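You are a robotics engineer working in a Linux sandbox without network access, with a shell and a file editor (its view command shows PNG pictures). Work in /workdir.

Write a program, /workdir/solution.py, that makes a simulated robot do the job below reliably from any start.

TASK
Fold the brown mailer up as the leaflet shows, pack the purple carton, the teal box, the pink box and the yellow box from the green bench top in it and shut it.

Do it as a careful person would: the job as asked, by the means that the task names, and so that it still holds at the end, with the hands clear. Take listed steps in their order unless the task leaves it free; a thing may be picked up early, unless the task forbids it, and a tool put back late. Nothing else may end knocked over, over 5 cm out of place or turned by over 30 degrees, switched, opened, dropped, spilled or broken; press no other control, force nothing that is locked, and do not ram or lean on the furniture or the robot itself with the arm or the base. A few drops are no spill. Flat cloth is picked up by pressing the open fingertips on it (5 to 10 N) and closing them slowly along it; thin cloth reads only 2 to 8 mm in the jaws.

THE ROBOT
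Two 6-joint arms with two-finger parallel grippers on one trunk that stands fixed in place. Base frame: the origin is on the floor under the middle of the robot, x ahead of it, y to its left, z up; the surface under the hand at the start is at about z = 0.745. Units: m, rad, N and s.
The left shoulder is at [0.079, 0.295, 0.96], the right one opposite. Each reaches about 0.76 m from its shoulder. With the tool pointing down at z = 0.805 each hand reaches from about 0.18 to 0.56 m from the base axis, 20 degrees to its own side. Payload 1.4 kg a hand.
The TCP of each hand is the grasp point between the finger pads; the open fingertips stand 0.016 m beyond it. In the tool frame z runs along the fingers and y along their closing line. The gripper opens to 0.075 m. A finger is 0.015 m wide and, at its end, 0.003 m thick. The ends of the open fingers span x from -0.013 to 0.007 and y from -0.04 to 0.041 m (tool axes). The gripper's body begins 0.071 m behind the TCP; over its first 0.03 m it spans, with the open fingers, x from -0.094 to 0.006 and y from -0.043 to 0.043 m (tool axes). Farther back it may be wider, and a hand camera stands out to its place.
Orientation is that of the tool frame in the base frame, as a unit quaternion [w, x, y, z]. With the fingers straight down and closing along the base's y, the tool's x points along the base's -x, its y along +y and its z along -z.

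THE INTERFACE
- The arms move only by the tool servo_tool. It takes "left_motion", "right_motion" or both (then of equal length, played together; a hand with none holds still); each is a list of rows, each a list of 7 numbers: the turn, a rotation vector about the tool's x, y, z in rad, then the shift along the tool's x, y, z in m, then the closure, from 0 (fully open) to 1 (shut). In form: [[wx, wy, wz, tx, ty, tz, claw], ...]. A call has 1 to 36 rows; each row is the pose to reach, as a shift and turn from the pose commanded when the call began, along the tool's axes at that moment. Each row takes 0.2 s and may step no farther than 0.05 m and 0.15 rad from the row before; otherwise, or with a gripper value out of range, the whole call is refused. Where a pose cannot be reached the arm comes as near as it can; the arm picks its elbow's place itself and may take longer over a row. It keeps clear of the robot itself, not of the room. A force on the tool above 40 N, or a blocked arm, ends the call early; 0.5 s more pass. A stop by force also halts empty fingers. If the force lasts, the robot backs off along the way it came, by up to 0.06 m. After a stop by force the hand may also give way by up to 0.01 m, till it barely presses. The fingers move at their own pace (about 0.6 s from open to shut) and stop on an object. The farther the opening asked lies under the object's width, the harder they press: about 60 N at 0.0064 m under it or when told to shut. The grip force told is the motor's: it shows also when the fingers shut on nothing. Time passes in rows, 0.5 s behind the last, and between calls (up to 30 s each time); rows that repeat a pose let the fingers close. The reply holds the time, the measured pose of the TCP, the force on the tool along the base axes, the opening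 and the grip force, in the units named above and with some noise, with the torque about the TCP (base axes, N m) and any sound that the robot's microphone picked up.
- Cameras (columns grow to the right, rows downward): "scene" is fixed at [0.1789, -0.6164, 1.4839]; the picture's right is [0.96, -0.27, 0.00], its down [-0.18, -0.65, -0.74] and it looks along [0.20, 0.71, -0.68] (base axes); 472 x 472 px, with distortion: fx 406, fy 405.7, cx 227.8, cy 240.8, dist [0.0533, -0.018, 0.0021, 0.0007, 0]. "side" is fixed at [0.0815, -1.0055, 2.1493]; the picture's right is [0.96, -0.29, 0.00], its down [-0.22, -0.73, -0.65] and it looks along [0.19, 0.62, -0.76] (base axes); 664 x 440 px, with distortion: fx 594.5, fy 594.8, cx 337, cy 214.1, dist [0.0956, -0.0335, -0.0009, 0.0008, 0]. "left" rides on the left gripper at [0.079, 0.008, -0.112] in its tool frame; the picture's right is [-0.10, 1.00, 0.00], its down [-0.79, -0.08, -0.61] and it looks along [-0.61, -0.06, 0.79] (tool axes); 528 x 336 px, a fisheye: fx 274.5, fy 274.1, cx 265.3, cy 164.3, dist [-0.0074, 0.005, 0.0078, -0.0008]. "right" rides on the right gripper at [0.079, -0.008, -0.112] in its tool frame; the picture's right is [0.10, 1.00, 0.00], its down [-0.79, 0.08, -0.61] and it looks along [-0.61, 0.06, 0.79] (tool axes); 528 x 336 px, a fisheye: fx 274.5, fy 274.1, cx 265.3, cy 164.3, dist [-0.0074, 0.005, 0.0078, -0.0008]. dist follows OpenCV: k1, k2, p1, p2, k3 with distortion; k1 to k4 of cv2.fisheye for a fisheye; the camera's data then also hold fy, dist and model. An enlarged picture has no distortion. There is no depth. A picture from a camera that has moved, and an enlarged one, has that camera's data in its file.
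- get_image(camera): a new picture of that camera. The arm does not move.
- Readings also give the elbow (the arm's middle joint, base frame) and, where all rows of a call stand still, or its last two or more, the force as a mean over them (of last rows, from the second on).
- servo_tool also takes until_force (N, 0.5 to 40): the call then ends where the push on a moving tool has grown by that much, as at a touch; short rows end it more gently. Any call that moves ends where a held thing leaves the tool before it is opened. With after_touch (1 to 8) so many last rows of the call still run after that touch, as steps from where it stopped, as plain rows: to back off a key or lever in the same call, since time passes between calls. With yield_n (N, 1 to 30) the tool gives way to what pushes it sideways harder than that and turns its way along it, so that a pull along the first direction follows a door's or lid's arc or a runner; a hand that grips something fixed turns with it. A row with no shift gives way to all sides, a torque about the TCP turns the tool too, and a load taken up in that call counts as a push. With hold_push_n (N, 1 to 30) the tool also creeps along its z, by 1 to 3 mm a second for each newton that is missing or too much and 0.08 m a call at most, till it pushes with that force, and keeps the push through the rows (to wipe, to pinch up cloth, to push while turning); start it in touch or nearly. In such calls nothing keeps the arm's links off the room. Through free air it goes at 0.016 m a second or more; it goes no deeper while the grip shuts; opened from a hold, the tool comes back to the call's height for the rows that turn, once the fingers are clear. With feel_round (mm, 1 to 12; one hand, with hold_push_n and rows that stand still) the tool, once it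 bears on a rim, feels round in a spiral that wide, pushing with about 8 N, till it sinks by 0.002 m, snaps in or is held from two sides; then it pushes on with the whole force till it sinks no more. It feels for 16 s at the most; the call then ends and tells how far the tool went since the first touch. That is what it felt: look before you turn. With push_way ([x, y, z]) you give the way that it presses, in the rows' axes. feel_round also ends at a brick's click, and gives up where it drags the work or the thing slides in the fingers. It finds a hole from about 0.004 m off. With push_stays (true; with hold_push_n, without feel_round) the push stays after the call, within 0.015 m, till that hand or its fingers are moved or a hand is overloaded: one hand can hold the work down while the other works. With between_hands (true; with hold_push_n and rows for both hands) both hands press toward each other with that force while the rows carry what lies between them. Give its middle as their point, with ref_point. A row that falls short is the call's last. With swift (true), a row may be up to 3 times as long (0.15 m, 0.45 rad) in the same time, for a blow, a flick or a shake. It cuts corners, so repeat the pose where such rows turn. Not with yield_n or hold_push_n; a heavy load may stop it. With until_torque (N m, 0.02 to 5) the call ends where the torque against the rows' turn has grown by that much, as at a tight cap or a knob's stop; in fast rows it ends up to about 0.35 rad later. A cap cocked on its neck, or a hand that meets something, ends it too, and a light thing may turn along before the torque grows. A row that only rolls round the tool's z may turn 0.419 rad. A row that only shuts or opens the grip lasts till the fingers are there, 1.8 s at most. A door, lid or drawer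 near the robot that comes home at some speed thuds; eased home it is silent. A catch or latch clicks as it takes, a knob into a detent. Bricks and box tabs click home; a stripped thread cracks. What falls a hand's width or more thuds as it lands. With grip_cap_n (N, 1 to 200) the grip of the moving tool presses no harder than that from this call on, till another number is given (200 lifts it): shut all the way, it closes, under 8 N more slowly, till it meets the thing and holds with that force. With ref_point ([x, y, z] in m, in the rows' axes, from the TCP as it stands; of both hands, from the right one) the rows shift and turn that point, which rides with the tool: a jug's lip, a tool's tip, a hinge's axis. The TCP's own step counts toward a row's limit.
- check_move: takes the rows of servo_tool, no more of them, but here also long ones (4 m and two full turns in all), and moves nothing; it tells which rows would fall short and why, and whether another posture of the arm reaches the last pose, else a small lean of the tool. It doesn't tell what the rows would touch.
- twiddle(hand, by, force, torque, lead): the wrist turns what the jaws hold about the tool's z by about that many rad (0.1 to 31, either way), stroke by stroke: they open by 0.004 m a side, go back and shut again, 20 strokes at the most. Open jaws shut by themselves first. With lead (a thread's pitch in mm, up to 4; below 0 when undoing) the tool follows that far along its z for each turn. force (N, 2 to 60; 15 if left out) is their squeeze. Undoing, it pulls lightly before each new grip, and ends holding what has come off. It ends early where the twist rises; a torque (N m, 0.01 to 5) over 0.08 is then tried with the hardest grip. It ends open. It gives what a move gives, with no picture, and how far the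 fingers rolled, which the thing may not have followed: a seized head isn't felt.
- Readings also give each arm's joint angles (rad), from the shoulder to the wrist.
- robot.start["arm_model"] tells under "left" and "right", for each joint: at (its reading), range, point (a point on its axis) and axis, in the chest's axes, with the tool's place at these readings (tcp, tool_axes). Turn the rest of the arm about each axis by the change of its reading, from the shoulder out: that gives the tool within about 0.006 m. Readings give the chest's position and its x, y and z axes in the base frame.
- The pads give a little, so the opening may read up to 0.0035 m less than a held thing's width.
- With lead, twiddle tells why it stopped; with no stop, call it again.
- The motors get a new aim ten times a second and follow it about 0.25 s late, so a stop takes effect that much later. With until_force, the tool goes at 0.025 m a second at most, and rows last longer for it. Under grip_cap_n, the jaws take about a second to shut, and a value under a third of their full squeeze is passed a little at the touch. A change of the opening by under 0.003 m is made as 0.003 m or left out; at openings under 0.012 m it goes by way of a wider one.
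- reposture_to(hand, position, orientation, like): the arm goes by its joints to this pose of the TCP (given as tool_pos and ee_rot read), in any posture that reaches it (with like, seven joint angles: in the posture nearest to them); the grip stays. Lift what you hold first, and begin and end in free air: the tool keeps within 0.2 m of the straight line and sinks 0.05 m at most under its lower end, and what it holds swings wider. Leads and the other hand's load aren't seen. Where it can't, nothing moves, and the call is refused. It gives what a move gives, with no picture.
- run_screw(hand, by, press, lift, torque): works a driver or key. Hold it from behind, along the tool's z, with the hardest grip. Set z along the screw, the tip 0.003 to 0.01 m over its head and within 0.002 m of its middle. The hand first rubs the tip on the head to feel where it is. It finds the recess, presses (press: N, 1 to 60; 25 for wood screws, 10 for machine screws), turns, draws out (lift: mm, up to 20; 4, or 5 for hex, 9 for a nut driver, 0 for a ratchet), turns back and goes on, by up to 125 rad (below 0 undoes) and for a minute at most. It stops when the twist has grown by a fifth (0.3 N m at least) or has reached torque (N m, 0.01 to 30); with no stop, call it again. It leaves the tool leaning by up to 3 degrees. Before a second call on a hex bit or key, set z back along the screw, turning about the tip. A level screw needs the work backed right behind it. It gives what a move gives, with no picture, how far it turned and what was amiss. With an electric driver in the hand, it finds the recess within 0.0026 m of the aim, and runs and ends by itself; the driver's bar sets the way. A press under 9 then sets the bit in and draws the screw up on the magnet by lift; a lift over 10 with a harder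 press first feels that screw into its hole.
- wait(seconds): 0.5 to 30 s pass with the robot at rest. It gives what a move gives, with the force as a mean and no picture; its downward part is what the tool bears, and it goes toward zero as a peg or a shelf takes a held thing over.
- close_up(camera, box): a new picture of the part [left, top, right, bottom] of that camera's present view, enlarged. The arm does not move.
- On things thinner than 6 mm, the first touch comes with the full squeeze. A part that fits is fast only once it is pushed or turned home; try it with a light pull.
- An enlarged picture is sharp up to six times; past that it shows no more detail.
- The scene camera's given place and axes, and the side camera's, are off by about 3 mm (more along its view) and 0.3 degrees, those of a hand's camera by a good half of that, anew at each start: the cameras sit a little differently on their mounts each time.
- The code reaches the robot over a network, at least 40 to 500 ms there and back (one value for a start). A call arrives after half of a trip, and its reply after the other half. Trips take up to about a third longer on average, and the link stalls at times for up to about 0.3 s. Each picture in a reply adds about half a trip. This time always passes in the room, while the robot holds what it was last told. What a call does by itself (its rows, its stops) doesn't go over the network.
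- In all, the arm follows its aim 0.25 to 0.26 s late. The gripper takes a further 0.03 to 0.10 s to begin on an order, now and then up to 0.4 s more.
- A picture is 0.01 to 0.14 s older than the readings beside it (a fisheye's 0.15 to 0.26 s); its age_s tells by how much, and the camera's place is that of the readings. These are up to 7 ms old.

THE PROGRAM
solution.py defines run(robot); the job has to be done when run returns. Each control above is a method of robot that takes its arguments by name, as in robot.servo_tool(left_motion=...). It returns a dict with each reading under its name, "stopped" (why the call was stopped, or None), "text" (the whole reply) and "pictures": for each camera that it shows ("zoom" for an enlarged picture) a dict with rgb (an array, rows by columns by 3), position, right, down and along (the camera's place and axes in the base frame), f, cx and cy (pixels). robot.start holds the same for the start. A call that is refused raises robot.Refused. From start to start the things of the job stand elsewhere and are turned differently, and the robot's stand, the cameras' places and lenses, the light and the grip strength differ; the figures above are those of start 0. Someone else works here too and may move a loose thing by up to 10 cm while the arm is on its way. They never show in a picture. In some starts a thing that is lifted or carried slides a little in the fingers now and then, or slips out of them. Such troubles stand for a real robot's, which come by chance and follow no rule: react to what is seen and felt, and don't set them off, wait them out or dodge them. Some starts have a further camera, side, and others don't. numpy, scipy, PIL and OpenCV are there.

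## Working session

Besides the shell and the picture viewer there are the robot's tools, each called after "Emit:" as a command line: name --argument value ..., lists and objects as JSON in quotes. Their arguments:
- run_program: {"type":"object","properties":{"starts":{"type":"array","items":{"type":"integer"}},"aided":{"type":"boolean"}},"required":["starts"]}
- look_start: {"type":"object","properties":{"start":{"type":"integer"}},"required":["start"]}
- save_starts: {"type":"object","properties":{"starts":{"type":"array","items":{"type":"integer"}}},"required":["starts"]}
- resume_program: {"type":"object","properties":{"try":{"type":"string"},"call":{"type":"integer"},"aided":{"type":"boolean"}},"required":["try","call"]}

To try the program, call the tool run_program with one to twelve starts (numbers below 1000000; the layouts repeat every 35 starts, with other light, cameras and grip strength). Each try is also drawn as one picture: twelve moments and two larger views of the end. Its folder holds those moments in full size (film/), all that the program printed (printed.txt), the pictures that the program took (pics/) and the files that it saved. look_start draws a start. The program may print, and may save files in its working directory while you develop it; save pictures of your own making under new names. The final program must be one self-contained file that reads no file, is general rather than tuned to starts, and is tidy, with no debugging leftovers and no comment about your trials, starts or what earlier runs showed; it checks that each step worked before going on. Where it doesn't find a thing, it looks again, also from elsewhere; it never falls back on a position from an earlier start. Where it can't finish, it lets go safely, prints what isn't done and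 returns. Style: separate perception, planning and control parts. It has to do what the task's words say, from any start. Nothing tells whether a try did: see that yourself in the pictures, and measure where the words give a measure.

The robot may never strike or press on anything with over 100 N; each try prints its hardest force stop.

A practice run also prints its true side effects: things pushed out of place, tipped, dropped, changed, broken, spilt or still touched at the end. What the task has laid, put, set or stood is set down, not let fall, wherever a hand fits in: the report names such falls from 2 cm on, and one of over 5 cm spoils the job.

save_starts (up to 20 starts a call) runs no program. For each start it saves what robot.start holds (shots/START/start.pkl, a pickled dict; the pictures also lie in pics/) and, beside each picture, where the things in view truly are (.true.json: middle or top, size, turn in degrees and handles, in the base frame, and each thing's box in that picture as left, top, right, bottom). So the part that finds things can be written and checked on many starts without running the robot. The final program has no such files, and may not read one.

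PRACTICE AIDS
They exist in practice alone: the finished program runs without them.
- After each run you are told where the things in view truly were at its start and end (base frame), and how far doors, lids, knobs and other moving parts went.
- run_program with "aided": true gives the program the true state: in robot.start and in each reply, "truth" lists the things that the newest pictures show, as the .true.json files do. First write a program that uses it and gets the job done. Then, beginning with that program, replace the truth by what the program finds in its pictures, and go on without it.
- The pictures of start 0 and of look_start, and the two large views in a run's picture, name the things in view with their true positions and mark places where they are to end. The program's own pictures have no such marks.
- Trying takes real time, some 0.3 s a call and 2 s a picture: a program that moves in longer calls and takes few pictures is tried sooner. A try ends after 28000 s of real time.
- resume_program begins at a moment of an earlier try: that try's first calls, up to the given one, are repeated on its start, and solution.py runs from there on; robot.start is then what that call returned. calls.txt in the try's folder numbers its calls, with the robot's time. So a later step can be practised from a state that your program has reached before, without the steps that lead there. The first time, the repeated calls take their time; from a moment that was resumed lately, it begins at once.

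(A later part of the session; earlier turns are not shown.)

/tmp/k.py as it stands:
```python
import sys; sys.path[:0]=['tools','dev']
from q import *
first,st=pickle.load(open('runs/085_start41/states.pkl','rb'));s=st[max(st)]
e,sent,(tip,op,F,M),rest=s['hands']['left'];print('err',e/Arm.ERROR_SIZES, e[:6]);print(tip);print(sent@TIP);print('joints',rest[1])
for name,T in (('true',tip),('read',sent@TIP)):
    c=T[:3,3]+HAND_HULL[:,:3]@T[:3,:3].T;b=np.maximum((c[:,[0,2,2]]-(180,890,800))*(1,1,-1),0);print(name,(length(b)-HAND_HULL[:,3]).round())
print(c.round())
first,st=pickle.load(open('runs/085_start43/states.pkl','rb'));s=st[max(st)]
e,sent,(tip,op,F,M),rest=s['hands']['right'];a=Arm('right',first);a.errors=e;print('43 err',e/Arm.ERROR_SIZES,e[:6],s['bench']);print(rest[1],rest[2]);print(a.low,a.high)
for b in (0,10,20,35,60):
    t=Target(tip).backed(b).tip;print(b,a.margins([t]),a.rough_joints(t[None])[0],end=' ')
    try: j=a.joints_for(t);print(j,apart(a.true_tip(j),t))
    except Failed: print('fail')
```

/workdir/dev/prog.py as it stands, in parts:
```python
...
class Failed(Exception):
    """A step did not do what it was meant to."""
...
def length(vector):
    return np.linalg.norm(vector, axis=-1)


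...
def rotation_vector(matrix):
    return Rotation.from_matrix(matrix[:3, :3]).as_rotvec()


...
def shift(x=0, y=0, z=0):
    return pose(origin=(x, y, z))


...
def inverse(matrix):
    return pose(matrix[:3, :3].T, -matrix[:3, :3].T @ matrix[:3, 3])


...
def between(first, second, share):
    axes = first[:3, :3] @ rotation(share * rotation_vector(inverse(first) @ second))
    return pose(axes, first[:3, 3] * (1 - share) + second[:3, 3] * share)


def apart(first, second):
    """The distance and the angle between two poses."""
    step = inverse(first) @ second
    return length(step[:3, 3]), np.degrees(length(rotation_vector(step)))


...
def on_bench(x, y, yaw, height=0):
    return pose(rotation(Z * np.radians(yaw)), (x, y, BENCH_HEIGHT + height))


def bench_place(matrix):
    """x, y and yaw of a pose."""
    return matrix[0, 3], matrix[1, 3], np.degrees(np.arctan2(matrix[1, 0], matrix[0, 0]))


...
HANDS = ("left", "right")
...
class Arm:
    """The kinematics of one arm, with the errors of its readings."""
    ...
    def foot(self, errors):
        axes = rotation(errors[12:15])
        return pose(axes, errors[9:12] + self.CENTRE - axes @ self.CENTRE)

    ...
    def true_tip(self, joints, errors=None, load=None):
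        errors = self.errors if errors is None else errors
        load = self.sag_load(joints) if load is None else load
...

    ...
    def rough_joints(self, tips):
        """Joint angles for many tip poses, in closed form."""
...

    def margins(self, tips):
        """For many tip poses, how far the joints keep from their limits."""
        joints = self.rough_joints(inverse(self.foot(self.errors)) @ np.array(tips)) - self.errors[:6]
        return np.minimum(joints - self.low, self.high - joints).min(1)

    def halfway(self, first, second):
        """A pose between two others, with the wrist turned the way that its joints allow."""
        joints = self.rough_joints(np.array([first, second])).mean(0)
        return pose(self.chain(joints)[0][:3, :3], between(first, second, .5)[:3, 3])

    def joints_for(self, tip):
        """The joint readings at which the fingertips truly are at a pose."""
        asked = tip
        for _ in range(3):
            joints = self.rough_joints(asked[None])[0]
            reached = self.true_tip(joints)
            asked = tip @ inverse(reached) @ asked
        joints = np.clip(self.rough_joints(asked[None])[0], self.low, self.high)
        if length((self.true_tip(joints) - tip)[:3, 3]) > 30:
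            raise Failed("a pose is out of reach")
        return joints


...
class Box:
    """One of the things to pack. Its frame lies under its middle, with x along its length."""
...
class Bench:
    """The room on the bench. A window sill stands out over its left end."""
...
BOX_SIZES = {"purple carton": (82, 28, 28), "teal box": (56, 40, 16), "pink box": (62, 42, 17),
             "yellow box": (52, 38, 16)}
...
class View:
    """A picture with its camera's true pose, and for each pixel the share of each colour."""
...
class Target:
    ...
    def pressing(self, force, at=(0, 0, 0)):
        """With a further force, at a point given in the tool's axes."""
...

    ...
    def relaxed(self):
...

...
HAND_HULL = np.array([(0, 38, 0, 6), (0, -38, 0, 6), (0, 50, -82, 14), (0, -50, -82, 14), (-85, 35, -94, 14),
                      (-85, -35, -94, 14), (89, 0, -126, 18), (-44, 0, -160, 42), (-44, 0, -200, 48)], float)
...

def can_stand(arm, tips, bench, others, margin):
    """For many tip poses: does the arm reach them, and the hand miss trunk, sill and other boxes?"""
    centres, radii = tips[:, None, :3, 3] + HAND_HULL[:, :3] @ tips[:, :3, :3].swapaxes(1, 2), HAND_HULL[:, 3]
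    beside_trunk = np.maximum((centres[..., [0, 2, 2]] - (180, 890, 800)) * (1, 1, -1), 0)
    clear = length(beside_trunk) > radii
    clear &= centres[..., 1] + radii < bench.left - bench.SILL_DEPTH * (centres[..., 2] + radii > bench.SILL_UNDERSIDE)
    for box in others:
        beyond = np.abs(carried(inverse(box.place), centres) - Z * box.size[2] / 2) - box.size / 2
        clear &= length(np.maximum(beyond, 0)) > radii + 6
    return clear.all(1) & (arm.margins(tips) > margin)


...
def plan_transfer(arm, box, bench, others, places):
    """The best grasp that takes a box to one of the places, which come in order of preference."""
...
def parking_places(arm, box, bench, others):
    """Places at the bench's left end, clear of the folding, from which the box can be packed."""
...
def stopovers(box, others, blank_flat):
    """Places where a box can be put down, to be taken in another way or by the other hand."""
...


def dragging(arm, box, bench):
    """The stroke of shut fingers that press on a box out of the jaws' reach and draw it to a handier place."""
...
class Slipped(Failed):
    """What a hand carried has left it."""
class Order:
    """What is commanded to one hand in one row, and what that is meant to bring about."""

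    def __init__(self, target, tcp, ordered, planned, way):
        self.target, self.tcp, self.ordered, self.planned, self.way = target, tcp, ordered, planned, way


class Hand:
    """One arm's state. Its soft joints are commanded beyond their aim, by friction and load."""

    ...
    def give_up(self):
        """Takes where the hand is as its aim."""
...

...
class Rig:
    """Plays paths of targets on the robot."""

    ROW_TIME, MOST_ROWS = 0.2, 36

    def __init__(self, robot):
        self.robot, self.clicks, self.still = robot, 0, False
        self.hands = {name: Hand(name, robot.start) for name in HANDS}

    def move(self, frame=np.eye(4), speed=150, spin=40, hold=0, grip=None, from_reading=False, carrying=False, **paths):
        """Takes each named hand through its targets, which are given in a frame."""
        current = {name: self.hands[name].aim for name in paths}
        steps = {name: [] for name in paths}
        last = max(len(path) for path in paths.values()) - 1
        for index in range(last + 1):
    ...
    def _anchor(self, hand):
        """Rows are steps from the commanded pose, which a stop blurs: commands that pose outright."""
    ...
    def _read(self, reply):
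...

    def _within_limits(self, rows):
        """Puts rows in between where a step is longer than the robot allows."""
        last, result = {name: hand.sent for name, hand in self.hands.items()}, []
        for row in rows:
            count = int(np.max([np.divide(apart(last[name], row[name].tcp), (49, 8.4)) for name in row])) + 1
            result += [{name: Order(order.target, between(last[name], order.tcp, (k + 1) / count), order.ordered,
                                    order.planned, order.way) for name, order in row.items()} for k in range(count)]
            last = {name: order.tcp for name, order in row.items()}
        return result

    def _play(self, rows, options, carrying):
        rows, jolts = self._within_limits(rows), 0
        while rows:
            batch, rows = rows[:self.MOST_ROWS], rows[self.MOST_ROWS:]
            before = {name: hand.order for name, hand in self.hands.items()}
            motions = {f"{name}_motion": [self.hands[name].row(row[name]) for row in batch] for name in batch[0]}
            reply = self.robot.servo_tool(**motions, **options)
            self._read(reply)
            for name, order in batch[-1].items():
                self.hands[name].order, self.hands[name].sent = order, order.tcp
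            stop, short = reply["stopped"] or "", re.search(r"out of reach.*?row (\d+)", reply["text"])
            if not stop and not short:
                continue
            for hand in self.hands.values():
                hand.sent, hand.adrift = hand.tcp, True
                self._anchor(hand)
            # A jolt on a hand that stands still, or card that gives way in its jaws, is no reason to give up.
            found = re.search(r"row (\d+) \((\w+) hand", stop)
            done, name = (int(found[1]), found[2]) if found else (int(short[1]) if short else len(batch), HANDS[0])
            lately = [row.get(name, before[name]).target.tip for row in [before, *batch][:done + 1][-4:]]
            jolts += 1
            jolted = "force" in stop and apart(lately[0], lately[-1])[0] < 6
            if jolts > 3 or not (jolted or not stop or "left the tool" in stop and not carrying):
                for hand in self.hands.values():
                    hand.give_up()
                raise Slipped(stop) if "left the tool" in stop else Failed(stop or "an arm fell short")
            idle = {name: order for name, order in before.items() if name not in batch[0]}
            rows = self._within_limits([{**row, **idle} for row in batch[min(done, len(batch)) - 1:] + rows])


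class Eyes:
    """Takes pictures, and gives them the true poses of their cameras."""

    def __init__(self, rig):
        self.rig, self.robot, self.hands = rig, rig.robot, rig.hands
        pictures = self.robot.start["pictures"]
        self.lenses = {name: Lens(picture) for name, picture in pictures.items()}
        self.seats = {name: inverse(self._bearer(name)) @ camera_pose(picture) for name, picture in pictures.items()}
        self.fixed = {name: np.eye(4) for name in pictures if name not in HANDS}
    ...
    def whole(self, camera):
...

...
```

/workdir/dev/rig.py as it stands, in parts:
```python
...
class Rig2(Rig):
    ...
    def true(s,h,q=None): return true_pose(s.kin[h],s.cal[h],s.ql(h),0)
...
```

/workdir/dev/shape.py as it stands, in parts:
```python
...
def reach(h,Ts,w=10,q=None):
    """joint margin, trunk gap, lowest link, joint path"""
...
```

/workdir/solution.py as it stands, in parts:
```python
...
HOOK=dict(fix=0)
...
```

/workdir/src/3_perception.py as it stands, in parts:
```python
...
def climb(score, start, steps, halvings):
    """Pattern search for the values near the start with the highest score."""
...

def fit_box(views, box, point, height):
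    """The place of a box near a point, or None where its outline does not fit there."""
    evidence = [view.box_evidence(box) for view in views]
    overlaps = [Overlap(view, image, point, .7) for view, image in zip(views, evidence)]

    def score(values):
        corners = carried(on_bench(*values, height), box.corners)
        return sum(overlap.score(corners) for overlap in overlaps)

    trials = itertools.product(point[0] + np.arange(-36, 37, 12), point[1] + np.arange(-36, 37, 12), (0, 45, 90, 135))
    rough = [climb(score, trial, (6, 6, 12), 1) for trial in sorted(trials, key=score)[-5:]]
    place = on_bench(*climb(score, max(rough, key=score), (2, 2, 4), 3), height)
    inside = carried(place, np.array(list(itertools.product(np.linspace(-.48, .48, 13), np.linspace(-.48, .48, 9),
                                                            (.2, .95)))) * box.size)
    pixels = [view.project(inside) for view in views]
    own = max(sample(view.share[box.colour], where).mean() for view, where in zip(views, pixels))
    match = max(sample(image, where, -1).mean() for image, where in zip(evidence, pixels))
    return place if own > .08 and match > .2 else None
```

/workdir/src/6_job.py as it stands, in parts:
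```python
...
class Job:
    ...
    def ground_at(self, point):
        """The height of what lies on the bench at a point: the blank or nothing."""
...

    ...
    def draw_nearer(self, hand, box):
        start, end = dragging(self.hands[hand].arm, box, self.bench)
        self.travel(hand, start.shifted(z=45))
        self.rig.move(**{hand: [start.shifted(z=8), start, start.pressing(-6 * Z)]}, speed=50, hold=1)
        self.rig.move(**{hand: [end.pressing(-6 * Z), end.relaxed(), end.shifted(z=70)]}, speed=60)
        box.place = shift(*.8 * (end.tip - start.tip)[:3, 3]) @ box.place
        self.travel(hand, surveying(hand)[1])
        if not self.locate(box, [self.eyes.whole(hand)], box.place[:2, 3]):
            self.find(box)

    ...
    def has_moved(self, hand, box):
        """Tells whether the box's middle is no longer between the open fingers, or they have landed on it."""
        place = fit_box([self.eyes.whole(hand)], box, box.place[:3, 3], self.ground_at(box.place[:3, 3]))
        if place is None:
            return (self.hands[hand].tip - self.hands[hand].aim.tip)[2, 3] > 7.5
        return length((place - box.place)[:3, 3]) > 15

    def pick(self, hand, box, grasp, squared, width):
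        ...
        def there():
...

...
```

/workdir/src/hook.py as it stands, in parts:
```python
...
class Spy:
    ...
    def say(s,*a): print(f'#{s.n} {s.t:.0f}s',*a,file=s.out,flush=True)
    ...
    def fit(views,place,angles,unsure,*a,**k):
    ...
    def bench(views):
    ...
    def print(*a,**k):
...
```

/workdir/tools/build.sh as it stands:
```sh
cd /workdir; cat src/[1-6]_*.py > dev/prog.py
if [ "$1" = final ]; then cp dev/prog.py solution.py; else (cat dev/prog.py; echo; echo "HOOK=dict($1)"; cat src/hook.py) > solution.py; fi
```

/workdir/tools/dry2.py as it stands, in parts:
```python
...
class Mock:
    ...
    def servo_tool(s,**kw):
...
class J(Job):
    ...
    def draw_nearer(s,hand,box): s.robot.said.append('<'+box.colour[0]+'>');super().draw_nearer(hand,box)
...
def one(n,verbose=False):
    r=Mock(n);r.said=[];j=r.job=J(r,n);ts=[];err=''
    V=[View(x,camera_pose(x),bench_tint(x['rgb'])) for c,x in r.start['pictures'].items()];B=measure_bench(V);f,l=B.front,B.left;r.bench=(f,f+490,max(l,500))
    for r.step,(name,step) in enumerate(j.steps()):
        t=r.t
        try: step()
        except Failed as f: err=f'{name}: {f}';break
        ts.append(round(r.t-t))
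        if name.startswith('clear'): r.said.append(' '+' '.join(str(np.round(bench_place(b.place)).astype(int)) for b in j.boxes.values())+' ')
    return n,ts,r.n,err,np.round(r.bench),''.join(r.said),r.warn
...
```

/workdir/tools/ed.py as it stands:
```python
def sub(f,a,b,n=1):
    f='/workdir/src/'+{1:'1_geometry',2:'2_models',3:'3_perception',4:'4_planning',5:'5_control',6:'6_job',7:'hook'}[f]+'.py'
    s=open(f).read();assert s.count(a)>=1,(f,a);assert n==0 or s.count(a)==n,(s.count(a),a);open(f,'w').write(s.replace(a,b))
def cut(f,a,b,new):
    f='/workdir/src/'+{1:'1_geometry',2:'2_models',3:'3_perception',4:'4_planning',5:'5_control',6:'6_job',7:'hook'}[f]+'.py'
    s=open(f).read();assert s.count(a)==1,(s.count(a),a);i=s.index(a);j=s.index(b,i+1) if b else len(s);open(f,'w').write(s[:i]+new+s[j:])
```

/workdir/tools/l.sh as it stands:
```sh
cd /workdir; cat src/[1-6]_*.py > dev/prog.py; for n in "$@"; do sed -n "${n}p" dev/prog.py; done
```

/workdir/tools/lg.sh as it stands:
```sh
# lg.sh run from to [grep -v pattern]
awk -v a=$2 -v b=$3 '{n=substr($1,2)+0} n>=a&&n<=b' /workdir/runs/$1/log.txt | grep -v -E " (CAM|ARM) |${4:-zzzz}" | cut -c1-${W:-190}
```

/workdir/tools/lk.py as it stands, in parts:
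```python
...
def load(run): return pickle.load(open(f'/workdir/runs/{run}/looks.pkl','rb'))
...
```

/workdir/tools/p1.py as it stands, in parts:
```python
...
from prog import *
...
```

View /workdir/v/jaws.png

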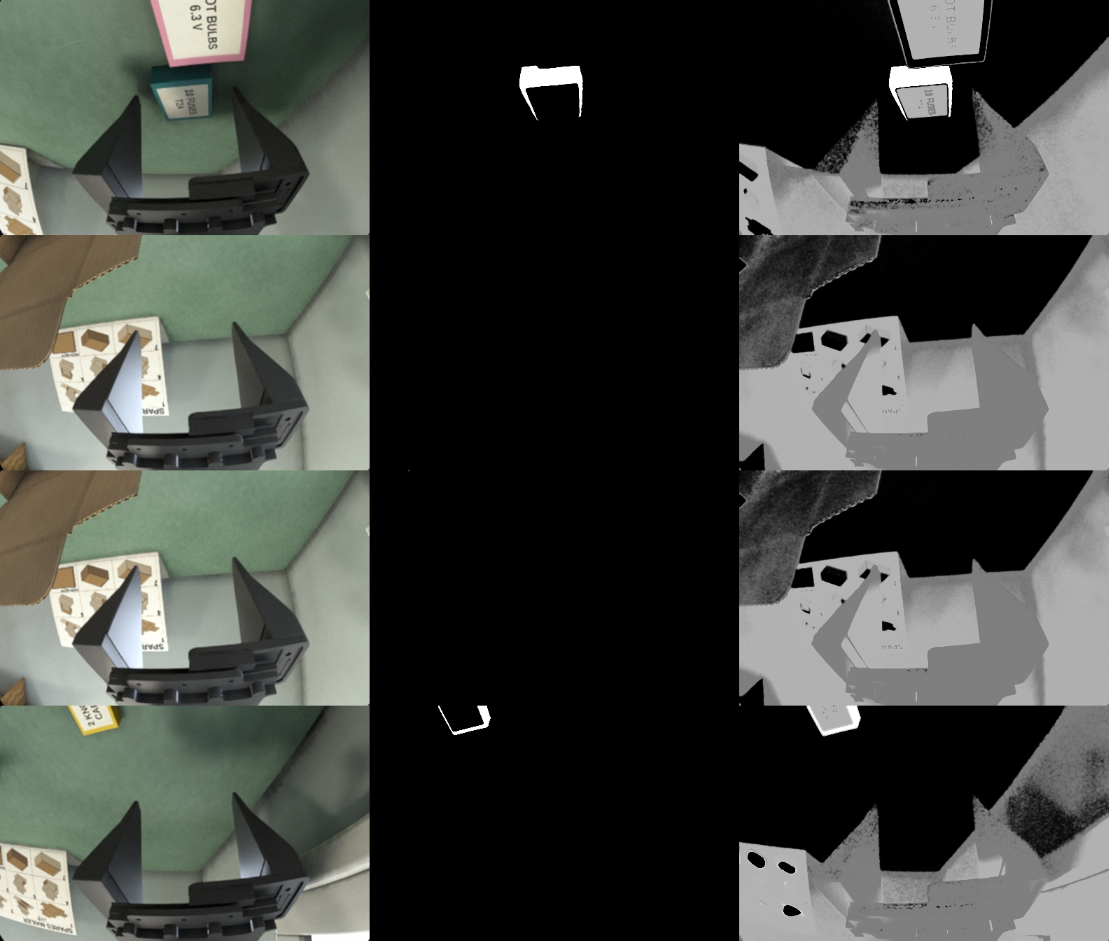

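```bash
cd /workdir; W=150 sh tools/lg.sh 085_start54 418 600 'lower_in|nudge|touch_down|leave_box|LOOK|look' | awk '{n=substr($1,2)+0} n<=478||n>=528' | cut -c1-150
```

```text
#420 798s pack_box l(-217 17 126)e(-1 -3 4) | 
#421 805s travel l(-356 155 83)e(-0 -2 0) | 
#423 806s BOX teal True (575 368 13) d(2.6 2.3 -1.0) 
#424 808s pack_box l(-369 190 6)e(-0 1 0) | 
#426 810s JAWS teal True seen (49 -6 161) true (3 2 -179) !! MOVED
#427 812s pack_box l(-361 155 83)e(1 6 5) | 
#427 812s !! PRINT Trying again: the teal box is not in the jaws.
#428 812s let_go l(-361 155 83)e(2 -0 2) r(360 -87 185)e(2 1 0) | 
#429 814s let_go l(-355 130 138)e(1 5 8) | 
#430 816s let_go l(-320 -87 185)e(-1 3 3) | 
#431 817s let_go r(360 -87 185)e(2 2 0) | 
#432 820s travel l(-361 155 83)e(1 1 2) | 
#434 821s BOX teal True (574 368 13) d(1.6 1.6 -1.0) 
#435 824s pack_box l(-368 189 6)e(0 0 2) | pi(477 447 8 -77 0)
#437 825s JAWS teal False seen (-1 -0 180) true (2 2 -179) 
#438 829s pack_box l(-368 189 6)e(-1 6 5)w38.5 | 
#450 851s pack_box l(0 -12 119)e(-1 -1 1) | 
#453 855s pack_box l(-200 -10 119)e(0 0 2) | 
#454 857s travel l(-380 90 84)e(-2 -2 -1) | 
#456 859s BOX pink True (460 449 14) d(-0.5 2.5 0.0) 
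#457 863s travel l(-476 92 62)e(0 -2 -2) | 
#458 865s draw_nearer l(-476 92 17)e(1 -1 3)F(0 0 -6) | 
#459 869s draw_nearer l(-386 28 87)e(4 0 -1) | pi(475 443 8 -77 0) ye(394 317 8 102 0)
#460 873s travel l(-184 94 210)e(2 0 1) | 
#462 874s BOX pink False   !! OFF
#463 878s find l(-226 -61 230)e(0 -3 3) r(144 -67 230)e(-0 3 -2) | 
#468 879s BOX pink True (456 447 -164) d(-2.4 4.8 2.0) 
#469 883s find l(-346 -73 185)e(0 -2 -2) r(333 -85 185)e(-1 2 -3) | 
#470 887s travel l(-474 87 62)e(0 -1 -0) | 
#471 889s draw_nearer l(-474 87 17)e(-1 -0 3)F(0 0 -6) | 
#472 894s draw_nearer l(-383 25 87)e(3 1 -1) | pi(471 437 8 -77 0) ye(379 299 8 103 0)
#473 897s travel l(-184 94 210)e(2 -1 -1) | 
#475 898s BOX pink False   !! OFF
#476 902s find l(-226 -61 230)e(0 -2 3) r(144 -67 230)e(-1 2 -5) | 
#528 999s BOX pink False   !! OFF
#529 1003s find l(-226 -61 230)e(0 -2 2) r(144 -67 230)e(-0 2 -2) | 
#534 1004s BOX pink True (438 417 15) d(-0.2 3.9 -0.0) 
#535 1009s find l(-346 -73 185)e(0 -4 -2) r(333 -85 185)e(-1 0 -1) | 
#535 1009s !! PRINT Trying again: the pink box could not be moved.
#536 1010s let_go l(-346 -73 185)e(0 -4 -2) r(333 -85 185)e(-1 -1 -1) | 
#537 1010s let_go l(-346 -73 185)e(0 -4 -2) | 
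#538 1011s let_go r(333 -85 185)e(-1 -1 -1) | 
#539 1016s travel l(-394 78 75)e(3 2 0) | 
#541 1017s BOX pink True (437 415 -165) d(-1.6 2.5 0.0) 
#542 1019s transfer l(-443 64 8)e(-1 1 -1) | 
#544 1020s JAWS pink False seen (1 -1 1) true (2 -2 0) 
#545 1024s transfer l(-443 64 8)e(-1 0 -3)w60.5 | 
#546 1026s transfer l(-395 -40 30)e(2 -3 -2)w60.5 | pi(347 364 33 -61 1)
#550 1037s travel l(-375 -67 84)e(-0 1 3) | 
#553 1039s BOX pink True (335 358 30) d(0.9 1.5 -0.0) 
#554 1042s pack_box l(-385 -35 7)e(-0 1 -1) | 
#556 1043s JAWS pink False seen (1 1 -180) true (1 2 -180) 
#557 1047s pack_box l(-385 -35 7)e(-1 4 -0)w40.8 | 
#569 1068s pack_box l(-35 -14 118)e(0 0 0) | 
#579 1081s pack_box l(-186 -12 118)e(-4 1 2) | 
#580 1084s travel l(-382 12 83)e(-2 -1 -3) | 
#583 1086s BOX yellow False   !! OFF
#584 1090s find l(-227 -59 230)e(0 -2 -3) r(143 -68 230)e(-0 2 -2) | 
#589 1091s BOX yellow True (338 266 18) d(1.7 1.7 4.0) 
#590 1096s find l(-347 -72 185)e(0 -3 -3) r(332 -88 185)e(-1 1 -0) | 
#591 1098s travel l(-284 -63 85)e(0 -2 1) | 
#594 1100s BOX yellow True (338 268 -167) d(1.4 -0.3 -1.0) 
#595 1103s transfer l(-295 -32 6)e(0 2 -1) | 
#596 1104s transfer l(-295 -32 6)e(0 0 1) | 
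#598 1105s JAWS yellow False seen (-0 1 1) true (1 -0 -179) 
#599 1110s transfer l(-295 -32 6)e(2 1 2)w36.7 | 
#600 1112s transfer l(-395 -45 23)e(1 -1 -2)w36.7 | ye(338 367 20 163 1)
```

```bash
cd /workdir; cat > /tmp/e1.py <<'EOF'
import sys; sys.path.insert(0,'tools')
from ed import *
cut(2,'    def margins(self, tips):','    def halfway','''    def rough_readings(self, tips):
        return self.rough_joints(inverse(self.foot(self.errors)) @ np.array(tips)) - self.errors[:6]

    def margins(self, tips):
        """For many tip poses, how far the joints keep from their limits."""
        joints = self.rough_readings(tips)
        return np.minimum(joints - self.low, self.high - joints).min(1)

    def as_read(self, tips):
        """For many tip poses, where the robot itself takes the tip to be."""
        moved = np.eye(4)
        for point, axis, angles in zip(self.points, self.axes, (self.rough_readings(tips) - self.home).T):
            turns = np.tile(np.eye(4), (len(angles), 1, 1))
            turns[:, :3, :3] = Rotation.from_rotvec(angles[:, None] * axis).as_matrix()
            moved = moved @ shift(*point) @ turns @ shift(*-point)
        return moved @ self.home_tip

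''')
sub(2,'''        joints = np.clip(self.rough_joints(asked[None])[0], self.low, self.high)
        if length((self.true_tip(joints) - tip)[:3, 3]) > 30:
            raise Failed("a pose is out of reach")
        return joints
''','''        free = self.rough_joints(asked[None])[0]
        joints = np.clip(free, self.low + .01, self.high - .01)

        def miss(values):
            step = inverse(tip) @ self.true_tip(values)
            return np.r_[step[:3, 3], 40 * rotation_vector(step)]

        if (joints != free).any():      # at a joint's limit the fingers' place counts for more than their slant
            joints = least_squares(miss, joints, bounds=(self.low + .005, self.high - .005), xtol=1e-3, max_nfev=12).x
        if length(miss(joints)) > 30:
            raise Failed("a pose is out of reach")
        return joints
''')
cut(4,'def can_stand(arm','    for box in others:\n        beyond','''def hull_centres(tips):
    return tips[:, None, :3, 3] + HAND_HULL[:, :3] @ tips[:, :3, :3].swapaxes(1, 2)


def trunk_gaps(centres):
    return length(np.maximum((centres[..., [0, 2, 2]] - (180, 890, 800)) * (1, 1, -1), 0))


def can_stand(arm, tips, bench, others, margin):
    """For many tip poses: does the arm reach them, and the hand miss trunk, sill and other boxes?"""
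    centres, radii = hull_centres(tips), HAND_HULL[:, 3]
    clear = (trunk_gaps(centres) > radii) & (trunk_gaps(hull_centres(arm.as_read(tips))) > radii - 4)
    clear &= centres[..., 1] + radii < bench.left - bench.SILL_DEPTH * (centres[..., 2] + radii > bench.SILL_UNDERSIDE)
''')
sub(3,'''def fit_box(views, box, point, height):
    """The place of a box near a point, or None where its outline does not fit there."""''','''def fit_box(views, box, point, height, yaw=None):
    """The place of a box near a point, or None where its outline does not fit. A yaw narrows the search."""''')
sub(3,'''    rough = [climb(score, trial, (6, 6, 12), 1) for trial in sorted(trials, key=score)[-5:]]
''','''    trials = sorted(trials, key=score)[-5:] if yaw is None else [(*point[:2], yaw)]
    rough = [climb(score, trial, (6, 6, 12), 1) for trial in trials]
''')
sub(6,'''        place = fit_box([self.eyes.whole(hand)], box, box.place[:3, 3], self.ground_at(box.place[:3, 3]))
''','''        point = box.place[:3, 3]
        place = fit_box([self.eyes.whole(hand)], box, point, self.ground_at(point), bench_place(box.place)[2])
''')
sub(6,'length((place - box.place)[:3, 3]) > 15\n','length(place[:3, 3] - point) > 15\n')
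sub(6,'start.pressing(-6 * Z)]}','start.pressing(-10 * Z)]}')
sub(6,'[end.pressing(-6 * Z), end.relaxed()','[end.pressing(-10 * Z), end.relaxed()')
cut(5,'    def _play(self, rows','class Eyes:','''    def _play(self, rows, options, carrying):
        rows, patience = self._within_limits(rows), 20
        while rows:
            batch, rows = rows[:self.MOST_ROWS], rows[self.MOST_ROWS:]
            before = {name: hand.order for name, hand in self.hands.items()}
            motions = {f"{name}_motion": [self.hands[name].row(row[name]) for row in batch] for name in batch[0]}
            reply = self.robot.servo_tool(**motions, **options)
            self._read(reply)
            for name, order in batch[-1].items():
                self.hands[name].order, self.hands[name].sent = order, order.tcp
            stop, short = reply["stopped"] or "", re.search(self.SHORT, reply["text"])
            if not stop and not short:
                continue
            for hand in self.hands.values():
                hand.sent, hand.adrift = hand.tcp, True
                self._anchor(hand)
            found = re.search(self.STOPPED, stop) or short
            done, name = (min(int(found["row"]), len(batch)), found["hand"]) if found else (len(batch), HANDS[0])
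            # A pose that is all but reached, a jolt on a hand that stands still, or card that gives way in the jaws
            # is no reason to give up.
            lately = [row.get(name, before[name]).target.tip for row in [before, *batch][:done + 1][-4:]]
            jolted = "force" in stop and apart(lately[0], lately[-1])[0] < 6
            nearly = not stop and float(short["far"]) < .012 and float(short["turn"]) < .12
            patience -= 1 if nearly else 6
            if patience < 0 or not (jolted or not stop or "left the tool" in stop and not carrying):
                for hand in self.hands.values():
                    hand.give_up()
                raise Slipped(stop) if "left the tool" in stop else Failed(stop or "an arm fell short")
            rows = [{**before, **row} for row in batch[done - 1:] + rows]
            if nearly:
                for row in [row for row in rows if np.allclose(row[name].tcp, rows[0][name].tcp)]:
                    row[name] = row[name].at(self.hands[name].sent)
            rows = self._within_limits(rows)


''')
sub(5,'''    ROW_TIME, MOST_ROWS = 0.2, 36
''','''    ROW_TIME, MOST_ROWS = 0.2, 36
    STOPPED = r"row (?P<row>\\d+) \\((?P<hand>left|right) hand"
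    SHORT = r"(?P<hand>left|right) hand out of reach.*?row (?P<row>\\d+).*?by (?P<far>[\\d.]+) m and (?P<turn>[\\d.]+) rad"
''')
sub(5,'''target, tcp, ordered, planned, way

''','''target, tcp, ordered, planned, way

    def at(self, tcp):
        return Order(self.target, tcp, self.ordered, self.planned, self.way)

''')
sub(5,'''            result += [{name: Order(order.target, between(last[name], order.tcp, (k + 1) / count), order.ordered,
                                    order.planned, order.way) for name, order in row.items()} for k in range(count)]''','''            result += [{name: order.at(between(last[name], order.tcp, (k + 1) / count)) for name, order in row.items()}
                       for k in range(count)]''')
EOF
python3 /tmp/e1.py; sh tools/l.sh; cat runs/0[78]*/log.txt | grep -o "[a-z]* hand out of reach.*" | sed 's/[0-9.]\+/N/g' | sort | uniq -c; sed -n '/^def climb/,/^def /p' src/3_perception.py; cat >> /tmp/k.py <<'EOF'
first,st=pickle.load(open('runs/085_start41/states.pkl','rb'));s=st[max(st)]
e,sent,(tip,op,F,M),rest=s['hands']['left'];a=Arm('left',first);a.errors=e
print(a.as_read([tip])[0]);print(trunk_gaps(hull_centres(a.as_read([tip])))-HAND_HULL[:,3])
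import time;t=time.time();b=Box('purple carton',BOX_SIZES['purple carton']);P=parking_places(a,b,Bench(*s['bench']),[]);print(time.time()-t,[np.round(bench_place(p)) for p in P[:4]])
EOF
python3 /tmp/k.py | tail -14
```

```text
     11 left hand out of reach, approached as far as the arm can: row N (row N: the arm can't take that pose from this posture; short by N m and N rad)
      9 left hand out of reach, approached as far as the arm can: row N (row N: the arm would meet the other arm; short by N m and N rad)
     15 left hand out of reach, approached as far as the arm can: row N (row N: the arm would meet the robot's body; short by N m and N rad)
      1 right hand out of reach, approached as far as the arm can: row N (row N: the arm can't take that pose from this posture; short by N m and N rad)
      3 right hand out of reach, approached as far as the arm can: row N (row N: the arm would meet the other arm; short by N m and N rad)
      1 right hand out of reach, approached as far as the arm can: row N (row N: the arm would meet the robot's body; short by N m and N rad)
def climb(score, start, steps, halvings):
    """Pattern search for the values near the start with the highest score."""
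    best, top, steps = np.array(start, float), score(start), np.array(steps, float)
    for _ in range(halvings + 1):
        for _ in range(8):
            before = best
            for move in np.diag(steps):
                for trial in (best + move, best - move):
                    value = score(trial)
                    if value > top:
                        best, top = trial, value
                        break
            if best is before:
                break
            value = score(2 * best - before)
            if value > top:
                best, top = 2 * best - before, value
        steps /= 2
    return best


def bench_grid(xs, ys):
 -0.3853 -0.0038  0.4029 -0.7046  0.0634] [ 0.01   -0.0067  0.0136 -0.1167 -0.0076  0.0477] (np.float64(230.0), np.float64(730.0), np.float64(645.0))
[ 0.5297  0.8424  0.9816  1.5159  1.1975 -1.8984] [ 0.5378  0.819   1.0018  1.5107  1.2194 -1.8765]
[-2.5831 -1.5359  0.4    -1.5359  0.0349 -2.0595] [3.0194 2.0595 3.0543 1.5359 3.1067 2.0595]
0 [0.0261] [ 0.5664  0.6889  1.2155  1.3136  1.219  -1.8139] [ 0.5378  0.819   1.0018  1.5107  1.2194 -1.8765] (np.float64(0.010739994807374328), np.float64(0.004821693696322081))
10 [-0.0179] [ 0.5585  0.6901  1.1764  1.3544  1.2197 -1.8223] [ 0.5305  0.8082  0.9834  1.5309  1.2205 -1.8811] (np.float64(0.04802242791631549), np.float64(0.6254874060783303))
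20 [-0.0641] [ 0.5506  0.6931  1.1343  1.3963  1.2203 -1.8307] [ 0.5233  0.7844  0.9879  1.5309  1.2219 -1.8826] (np.float64(0.1393576134252887), np.float64(1.8147916303466343))
35 [-0.1389] [ 0.5388  0.7016  1.0645  1.4619  1.2213 -1.8433] [ 0.5126  0.7497  0.9925  1.5309  1.2238 -1.8846] (np.float64(0.28000286466062096), np.float64(3.6450275805942685))
60 [-0.2904] [ 0.5192  0.7291  0.9249  1.5811  1.2231 -1.864 ] [ 0.4947  0.6952  0.9949  1.5309  1.2266 -1.8875] (np.float64(0.5229094105579803), np.float64(6.807679937005688))
[[ -0.8009  -0.5528   0.2303 274.6536]
 [ -0.5227   0.833    0.1815 456.4169]
 [ -0.2922   0.025   -0.956  770.3584]
 [  0.       0.       0.       1.    ]]
[[ 73.0392 113.6366  34.1325  89.4101 107.7359 146.4302 -18.      61.8783  70.9785]]
0.1185295581817627 [array([300., 440.,  45.]), array([ 300.,  440., -135.]), array([300., 440.,  90.]), array([300., 440., -90.])]
```

```bash
cd /workdir; cat > /tmp/e1.py <<'EOF'
import sys; sys.path.insert(0,'tools')
from ed import *
sub(5,'''    SHORT = r"(?P<hand>left|right) hand out of reach.*?row (?P<row>\\d+).*?by (?P<far>[\\d.]+) m and (?P<turn>[\\d.]+) rad"
''','''    SHORT = r"(?P<hand>left|right) hand out of reach.*?row (?P<row>\\d+)(.*by (?P<m>[\\d.]+) m and (?P<rad>[\\d.]+) rad)?"
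''')
sub(5,'float(short["far"]) < .012 and float(short["turn"]) < .12','float(short["m"] or 1) < .012 and float(short["rad"] or 1) < .12')
sub(4,'> radii - 4)','> radii - 10)')
EOF
python3 /tmp/e1.py; sh tools/l.sh; cat > /tmp/n.py <<'EOF'
import sys,glob,json; sys.path[:0]=['tools','dev']
from q import *
E={'left':[],'right':[]}
for f in sorted(glob.glob('runs/08[125]_*/states.pkl')):
    first,st=pickle.load(open(f,'rb'));s=st[max(st)]
    for h in HANDS: E[h].append(s['hands'][h][0])
def boxes(n):
    T={}
    for f in glob.glob(f'shots/{n}/pics/*.true.json'):
        d=json.load(open(f));d=d if isinstance(d,list) else d.get('things',d)
        for t in d: T[t['name']]=t
    B={}
    for k in BOX_SIZES:
        if k in T: B[k]=Box(k,BOX_SIZES[k]);t=T[k];B[k].place=on_bench(t['centre'][0]*1000,t['centre'][1]*1000,t['yaw']+90)
    return B
for n in range(35):
    B=boxes(n)
    for b in B.values():
        if b.place[0,3]<275:
            h='left' if b.place[1,3]>-35 else 'right';o=[x for x in B.values() if x is not b];bench=Bench(145,630,600);out=''
            for e in E[h][:24]:
                a=A[h];a.errors=e
                if h=='left' and plan_transfer(a,b,bench,o,parking_places(a,b,bench,o)): c='.'
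                elif plan_transfer(a,b,bench,o,stopovers(b,o,True)): c='.' if h=='right' else 's'
                else:
                    try: dragging(a,b,bench);c='d'
                    except Failed: c='X'
                out+=c
            print(n,b.colour,np.round(bench_place(b.place)),out,flush=True)
EOF
time python3 /tmp/n.py
```

```text
0 teal [ 269. -225. -178.] ........................
4 yellow [ 242.  301. -174.] ........................
5 yellow [245. 299.  19.] ........................
6 pink [258. 324. 112.] ........................
13 purple [ 248. -214.  -77.] ........................
21 purple [ 205. -401.  -41.] ..........d.............
23 pink [264. 420. 160.] ........................
25 teal [ 204. -155. -127.] ........................
25 pink [234. 367.  74.] ........................
26 teal [ 219. -186.   43.] ......................d.
27 teal [ 217. -268.  -94.] ........................
27 yellow [206. 331.  86.] d...........dd.........d
32 purple [ 238. -206. -148.] ........................
34 pink [262. 336. -45.] ........................
real	1m46.947s
user	1m45.260s
sys	0m1.219s
```

```bash
cd /workdir; cat > /tmp/j.py <<'EOF'
import sys,glob; sys.path[:0]=['tools','dev']
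from q import *
import collections
cnt=collections.Counter()
for f in sorted(glob.glob('runs/08[45]_*/looks.pkl')):
    for l in pickle.load(open(f,'rb')):
        if l['kind']!='jaws': continue
        (p,place,tint),=l['views'];p=dict(p,rgb=cv2.imdecode(p['png'],1));v=View(p,place,tint)
        b=Box(l['name'],BOX_SIZES[l['name']]);b.place=l['near'];t=l['things'][l['name']]
        T=l['offset']@on_bench(t['centre'][0]*1000,t['centre'][1]*1000,t['yaw']+90)
        true=length((T-b.place)[:2,3])
        res=[]
        for d in ((0,0),(28,0),(-28,0),(0,25)) if true<15 else ((0,0),):
            P=b.place@shift(*d);o=fit_box([v],b,P[:3,3],P[2,3]-745,bench_place(P)[2])
            r='none' if o is None else 'moved' if length((o-P)[:3,3])>15 else 'there'
            cnt[(true<15,d,r)]+=1
            if d==(0,0) and (true>15 or r!='there'): print(f[5:16],l['n'],b.colour,round(true),r)
print(cnt)
EOF
time python3 /tmp/j.py
```

```text
085_start37 96 pink 64 moved
085_start40 104 purple 53 moved
085_start44 126 teal 74 moved
085_start60 81 pink 88 none
Counter({(np.True_, (0, 0), 'there'): 136, (np.True_, (0, 25), 'moved'): 136, (np.True_, (-28, 0), 'moved'): 131, (np.True_, (28, 0), 'moved'): 130, (np.True_, (28, 0), 'there'): 5, (np.True_, (-28, 0), 'there'): 4, (np.False_, (0, 0), 'moved'): 3, (np.True_, (28, 0), 'none'): 1, (np.True_, (-28, 0), 'none'): 1, (np.False_, (0, 0), 'none'): 1})
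real	0m16.053s
user	0m14.177s
sys	0m0.875s
```

```bash
cd /workdir; cat > /tmp/e1.py <<'EOF'
import sys; sys.path.insert(0,'tools')
from ed import *
sub(7,'''            try: step()
''','''            try:
                if HOOK.get('drag') and name.startswith('clear'):
                    for b in job.boxes.values():
                        if b.place[0,3]<250 and abs(b.place[1,3])>290:
                            spy.say('!! DRAG',b.colour);job.draw_nearer('left' if b.place[1,3]>0 else 'right',b)
                step()
''')
EOF
python3 /tmp/e1.py; sh tools/build.sh "fix=0,drag=1"; timeout 300 python3 -u tools/dry2.py 6 27 2>&1 | grep -v "^Trying again: the tuck" | cut -c1-200 | head -4
```

```text
6 [52, 112, 110, 60, 132, 138, 158] 511 [190. 680. 635.] piLyeLpuRpuLteRteL [ 300  440 -150] [ 550  440 -165] [ 390  440 -165] [470 440  15] puLteLpiLyeL fold the lid's flaps and shut it: the lid is n
27 [53, 106, 109, 60, 132, 138, 158] 511 [150. 640. 610.] yeLpiLteRteLpuRpuL [ 300  440 -150] [ 550  440 -165] [470 440  15] [390 440  15] puLteLpiLyeL fold the lid's flaps and shut it: the lid is not
('near left j5', 'turn_back_wall:1850/attempt:1837') 2 [(0.18, 6), (0.18, 27)]
('near left j5', 'shut:1517/turn_back_wall:1851') 2 [(0.18, 6), (0.18, 27)]
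```

Emit:
run_program --starts '[41,43,62,91,95,89,45,46,47,48,50,51]' --aided true

```text
start 41: the program ran to its end; ended at 1079 s after 584 calls; force stops 0; side effects: none; picture: runs/086_start41/film.png
truly, at the start (base frame, m): brown mailer middle [0.369, 0.018, 0.746], turned -101.0 degrees; purple carton middle [0.338, -0.304, 0.759], turned 17.0 degrees; brown mailer inside top [0.372, 0.017, 0.748], turned -101.0 degrees; teal box middle [0.466, -0.234, 0.753], turned 161.0 degrees; pink box middle [0.258, 0.324, 0.753], turned 22.0 degrees; yellow box middle [0.547, 0.232, 0.753], turned -75.0 degrees; brown mailer left wall top middle [0.402, 0.185, 0.746], turned to 0.0 degrees (shut 90.0, open 0.0); brown mailer left outer wall middle [0.394, 0.148, 0.746], turned to -0.0 degrees (shut 90.0, open 0.0); brown mailer left front ear middle [0.302, 0.155, 0.746], turned to -0.0 degrees (shut 90.0, open 0.0); brown mailer left inner wall middle [0.409, 0.221, 0.746], turned to 0.0 degrees (shut 90.0, open 0.0); brown mailer right front ear middle [0.255, -0.083, 0.746], turned to -0.0 degrees (shut 90.0, open 0.0); brown mailer left back ear middle [0.482, 0.119, 0.746], turned to 0.0 degrees (shut 90.0, open 0.0); brown mailer right outer wall middle [0.343, -0.112, 0.746], turned to -0.0 degrees (shut 90.0, open 0.0); brown mailer right wall top middle [0.335, -0.149, 0.746], turned to 0.0 degrees (shut 90.0, open 0.0); brown mailer right inner wall middle [0.328, -0.185, 0.746], turned to 0.0 degrees (shut 90.0, open 0.0); brown mailer front wall middle [0.278, 0.036, 0.746], turned to 0.0 degrees (shut 90.0, open 0.0)
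truly, at the end (base frame, m): brown mailer middle [0.397, 0.006, 0.746], turned -87.0 degrees; purple carton middle [0.439, 0.006, 0.762], turned 2.0 degrees; brown mailer inside top [0.401, 0.006, 0.748], turned -87.0 degrees; teal box middle [0.375, 0.004, 0.756], turned 93.0 degrees; pink box middle [0.381, 0.047, 0.756], turned 93.0 degrees; yellow box middle [0.383, -0.039, 0.756], turned -90.0 degrees; brown mailer right wall top middle [0.403, -0.089, 0.815], turned to 79.3 degrees (shut 90.0, open 0.0); brown mailer left wall top middle [0.392, 0.101, 0.815], turned to 81.7 degrees (shut 90.0, open 0.0); brown mailer right front ear middle [0.37, -0.091, 0.779], turned to 89.5 degrees (shut 90.0, open 0.0); brown mailer right outer wall middle [0.403, -0.092, 0.781], turned to 89.7 degrees (shut 90.0, open 0.0); brown mailer right lid wing middle [0.403, -0.075, 0.787], turned to 103.1 degrees (shut 90.0, open 0.0); brown mailer right inner wall middle [0.403, -0.085, 0.782], turned to 100.0 degrees (shut 90.0, open 0.0); brown mailer left front ear middle [0.359, 0.099, 0.779], turned to 89.5 degrees (shut 90.0, open 0.0); brown mailer left outer wall middle [0.392, 0.104, 0.781], turned to 89.7 degrees (shut 90.0, open 0.0); brown mailer left inner wall middle [0.392, 0.097, 0.782], turned to 97.6 degrees (shut 90.0, open 0.0); brown mailer left lid wing middle [0.394, 0.087, 0.788], turned to 103.2 degrees (shut 90.0, open 0.0)
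truly, parts that move: brown mailer left wall top turns from 90 (shut) to 0 (open) degrees: 0 at the start, 0 to 99.2 on the way, 81.7 at the end; brown mailer left outer wall turns from 90 (shut) to 0 (open) degrees: -0 at the start, -0.1 to 90.4 on the way, 89.7 at the end; brown mailer left front ear turns from 90 (shut) to 0 (open) degrees: -0 at the start, -3.1 to 159.3 on the way, 89.5 at the end; brown mailer left inner wall turns from 90 (shut) to 0 (open) degrees: 0 at the start, -0.1 to 107 on the way, 97.6 at the end; brown mailer right front ear turns from 90 (shut) to 0 (open) degrees: -0 at the start, -3.1 to 164.3 on the way, 89.5 at the end; brown mailer left back ear turns from 90 (shut) to 0 (open) degrees: 0 at the start, -2.3 to 141.9 on the way, 89.5 at the end; brown mailer right outer wall turns from 90 (shut) to 0 (open) degrees: -0 at the start, -0 to 92.2 on the way, 89.7 at the end; brown mailer right wall top turns from 90 (shut) to 0 (open) degrees: 0 at the start, 0 to 81.7 on the way, 79.3 at the end
Trying again: the pink box is not in the jaws.

start 43: the program ran to its end; ended at 1054 s after 553 calls; force stops 0; side effects: none; picture: runs/086_start43/film.png
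truly, at the start (base frame, m): brown mailer middle [0.378, 0.107, 0.746], turned -95.0 degrees; purple carton middle [0.391, -0.239, 0.759], turned 12.0 degrees; brown mailer inside top [0.382, 0.106, 0.748], turned -95.0 degrees; teal box middle [0.631, -0.171, 0.753], turned -150.0 degrees; pink box middle [0.364, 0.4, 0.753], turned 170.0 degrees; yellow box middle [0.619, 0.284, 0.753], turned 113.0 degrees; brown mailer right front ear middle [0.276, -0.006, 0.746], turned to -0.0 degrees (shut 90.0, open 0.0); brown mailer right wall top middle [0.363, -0.062, 0.746], turned to 0.0 degrees (shut 90.0, open 0.0); brown mailer right outer wall middle [0.366, -0.025, 0.746], turned to -0.0 degrees (shut 90.0, open 0.0); brown mailer right inner wall middle [0.36, -0.099, 0.746], turned to 0.0 degrees (shut 90.0, open 0.0); brown mailer front wall middle [0.286, 0.115, 0.746], turned to 0.0 degrees (shut 90.0, open 0.0); brown mailer right back ear middle [0.459, -0.022, 0.746], turned to 0.0 degrees (shut 90.0, open 0.0); brown mailer left inner wall middle [0.396, 0.313, 0.746], turned to 0.0 degrees (shut 90.0, open 0.0); brown mailer back wall middle [0.471, 0.099, 0.746], turned to -0.0 degrees (shut 90.0, open 0.0); brown mailer left front ear middle [0.298, 0.236, 0.746], turned to -0.0 degrees (shut 90.0, open 0.0); brown mailer left wall top middle [0.393, 0.276, 0.746], turned to 0.0 degrees (shut 90.0, open 0.0)
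truly, at the end (base frame, m): brown mailer middle [0.411, 0.006, 0.746], turned -89.0 degrees; purple carton middle [0.453, 0.011, 0.762], turned 1.0 degrees; brown mailer inside top [0.415, 0.006, 0.748], turned -89.0 degrees; teal box middle [0.39, 0.006, 0.756], turned -90.0 degrees; pink box middle [0.393, 0.049, 0.756], turned 91.0 degrees; yellow box middle [0.397, -0.037, 0.756], turned 87.0 degrees; brown mailer right wall top middle [0.413, -0.09, 0.815], turned to 78.2 degrees (shut 90.0, open 0.0); brown mailer left wall top middle [0.409, 0.101, 0.815], turned to 83.2 degrees (shut 90.0, open 0.0); brown mailer right front ear middle [0.38, -0.09, 0.779], turned to 89.5 degrees (shut 90.0, open 0.0); brown mailer left front ear middle [0.376, 0.1, 0.779], turned to 89.5 degrees (shut 90.0, open 0.0); brown mailer right outer wall middle [0.413, -0.093, 0.781], turned to 89.7 degrees (shut 90.0, open 0.0); brown mailer right inner wall middle [0.413, -0.086, 0.782], turned to 101.1 degrees (shut 90.0, open 0.0); brown mailer right lid wing middle [0.414, -0.076, 0.787], turned to 103.1 degrees (shut 90.0, open 0.0); brown mailer left outer wall middle [0.409, 0.104, 0.781], turned to 89.6 degrees (shut 90.0, open 0.0); brown mailer left inner wall middle [0.409, 0.097, 0.782], turned to 96.1 degrees (shut 90.0, open 0.0); brown mailer left lid wing middle [0.41, 0.087, 0.788], turned to 103.2 degrees (shut 90.0, open 0.0)
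truly, parts that move: brown mailer right front ear turns from 90 (shut) to 0 (open) degrees: -0 at the start, -13.3 to 163.6 on the way, 89.5 at the end; brown mailer right wall top turns from 90 (shut) to 0 (open) degrees: 0 at the start, 0 to 80.7 on the way, 78.2 at the end; brown mailer right outer wall turns from 90 (shut) to 0 (open) degrees: -0 at the start, -0 to 90.8 on the way, 89.7 at the end; brown mailer right inner wall turns from 90 (shut) to 0 (open) degrees: 0 at the start, 0 to 108.3 on the way, 101.1 at the end; brown mailer front wall turns from 90 (shut) to 0 (open) degrees: 0 at the start, 0 to 141.4 on the way, 89.3 at the end; brown mailer right back ear turns from 90 (shut) to 0 (open) degrees: 0 at the start, -1.1 to 142.8 on the way, 89.5 at the end; brown mailer left inner wall turns from 90 (shut) to 0 (open) degrees: 0 at the start, -0.1 to 108.9 on the way, 96.1 at the end; brown mailer back wall turns from 90 (shut) to 0 (open) degrees: -0 at the start, -1.2 to 137.7 on the way, 91.1 at the end

start 62: the program ran to its end; ended at 989 s after 559 calls; force stops 0; side effects: none; picture: runs/086_start62/film.png
truly, at the start (base frame, m): brown mailer middle [0.297, 0.01, 0.746], turned -70.0 degrees; purple carton middle [0.51, -0.165, 0.759], turned 92.0 degrees; brown mailer inside top [0.301, 0.012, 0.748], turned -70.0 degrees; teal box middle [0.217, -0.268, 0.753], turned 176.0 degrees; pink box middle [0.465, 0.276, 0.753], turned -124.0 degrees; yellow box middle [0.206, 0.331, 0.753], turned -4.0 degrees; brown mailer left back ear middle [0.34, 0.156, 0.746], turned to 0.0 degrees (shut 90.0, open 0.0); brown mailer left outer wall middle [0.251, 0.134, 0.746], turned to -0.0 degrees (shut 90.0,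 open 0.0); brown mailer left wall top middle [0.238, 0.169, 0.746], turned to 0.0 degrees (shut 90.0, open 0.0); brown mailer left inner wall middle [0.225, 0.204, 0.746], turned to 0.0 degrees (shut 90.0, open 0.0); brown mailer right outer wall middle [0.343, -0.114, 0.746], turned to -0.0 degrees (shut 90.0, open 0.0); brown mailer back wall middle [0.384, 0.043, 0.746], turned to -0.0 degrees (shut 90.0, open 0.0); brown mailer right wall top middle [0.356, -0.149, 0.746], turned to 0.0 degrees (shut 90.0, open 0.0); brown mailer right front ear middle [0.254, -0.135, 0.746], turned to -0.0 degrees (shut 90.0, open 0.0); brown mailer left lid wing middle [0.431, 0.18, 0.746], turned to 0.0 degrees (shut 90.0, open 0.0); brown mailer left front ear middle [0.169, 0.092, 0.746], turned to -0.0 degrees (shut 90.0, open 0.0)
truly, at the end (base frame, m): brown mailer middle [0.409, 0.001, 0.746], turned -89.0 degrees; purple carton middle [0.45, 0.005, 0.762], turned 0.0 degrees; brown mailer inside top [0.413, 0.001, 0.748], turned -89.0 degrees; teal box middle [0.386, 0.0, 0.756], turned -90.0 degrees; pink box middle [0.389, 0.042, 0.756], turned -90.0 degrees; yellow box middle [0.393, -0.043, 0.756], turned 87.0 degrees; brown mailer right wall top middle [0.411, -0.094, 0.815], turned to 78.3 degrees (shut 90.0, open 0.0); brown mailer left wall top middle [0.406, 0.096, 0.815], turned to 85.6 degrees (shut 90.0, open 0.0); brown mailer right front ear middle [0.378, -0.095, 0.78], turned to 89.5 degrees (shut 90.0, open 0.0); brown mailer right outer wall middle [0.411, -0.098, 0.781], turned to 89.7 degrees (shut 90.0, open 0.0); brown mailer right lid wing middle [0.412, -0.08, 0.787], turned to 103.1 degrees (shut 90.0, open 0.0); brown mailer left front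 ear middle [0.373, 0.095, 0.78], turned to 89.5 degrees (shut 90.0, open 0.0); brown mailer right inner wall middle [0.411, -0.09, 0.782], turned to 101.0 degrees (shut 90.0, open 0.0); brown mailer left outer wall middle [0.406, 0.099, 0.781], turned to 89.6 degrees (shut 90.0, open 0.0); brown mailer left inner wall middle [0.406, 0.092, 0.782], turned to 93.8 degrees (shut 90.0, open 0.0); brown mailer left lid wing middle [0.408, 0.082, 0.788], turned to 103.2 degrees (shut 90.0, open 0.0)
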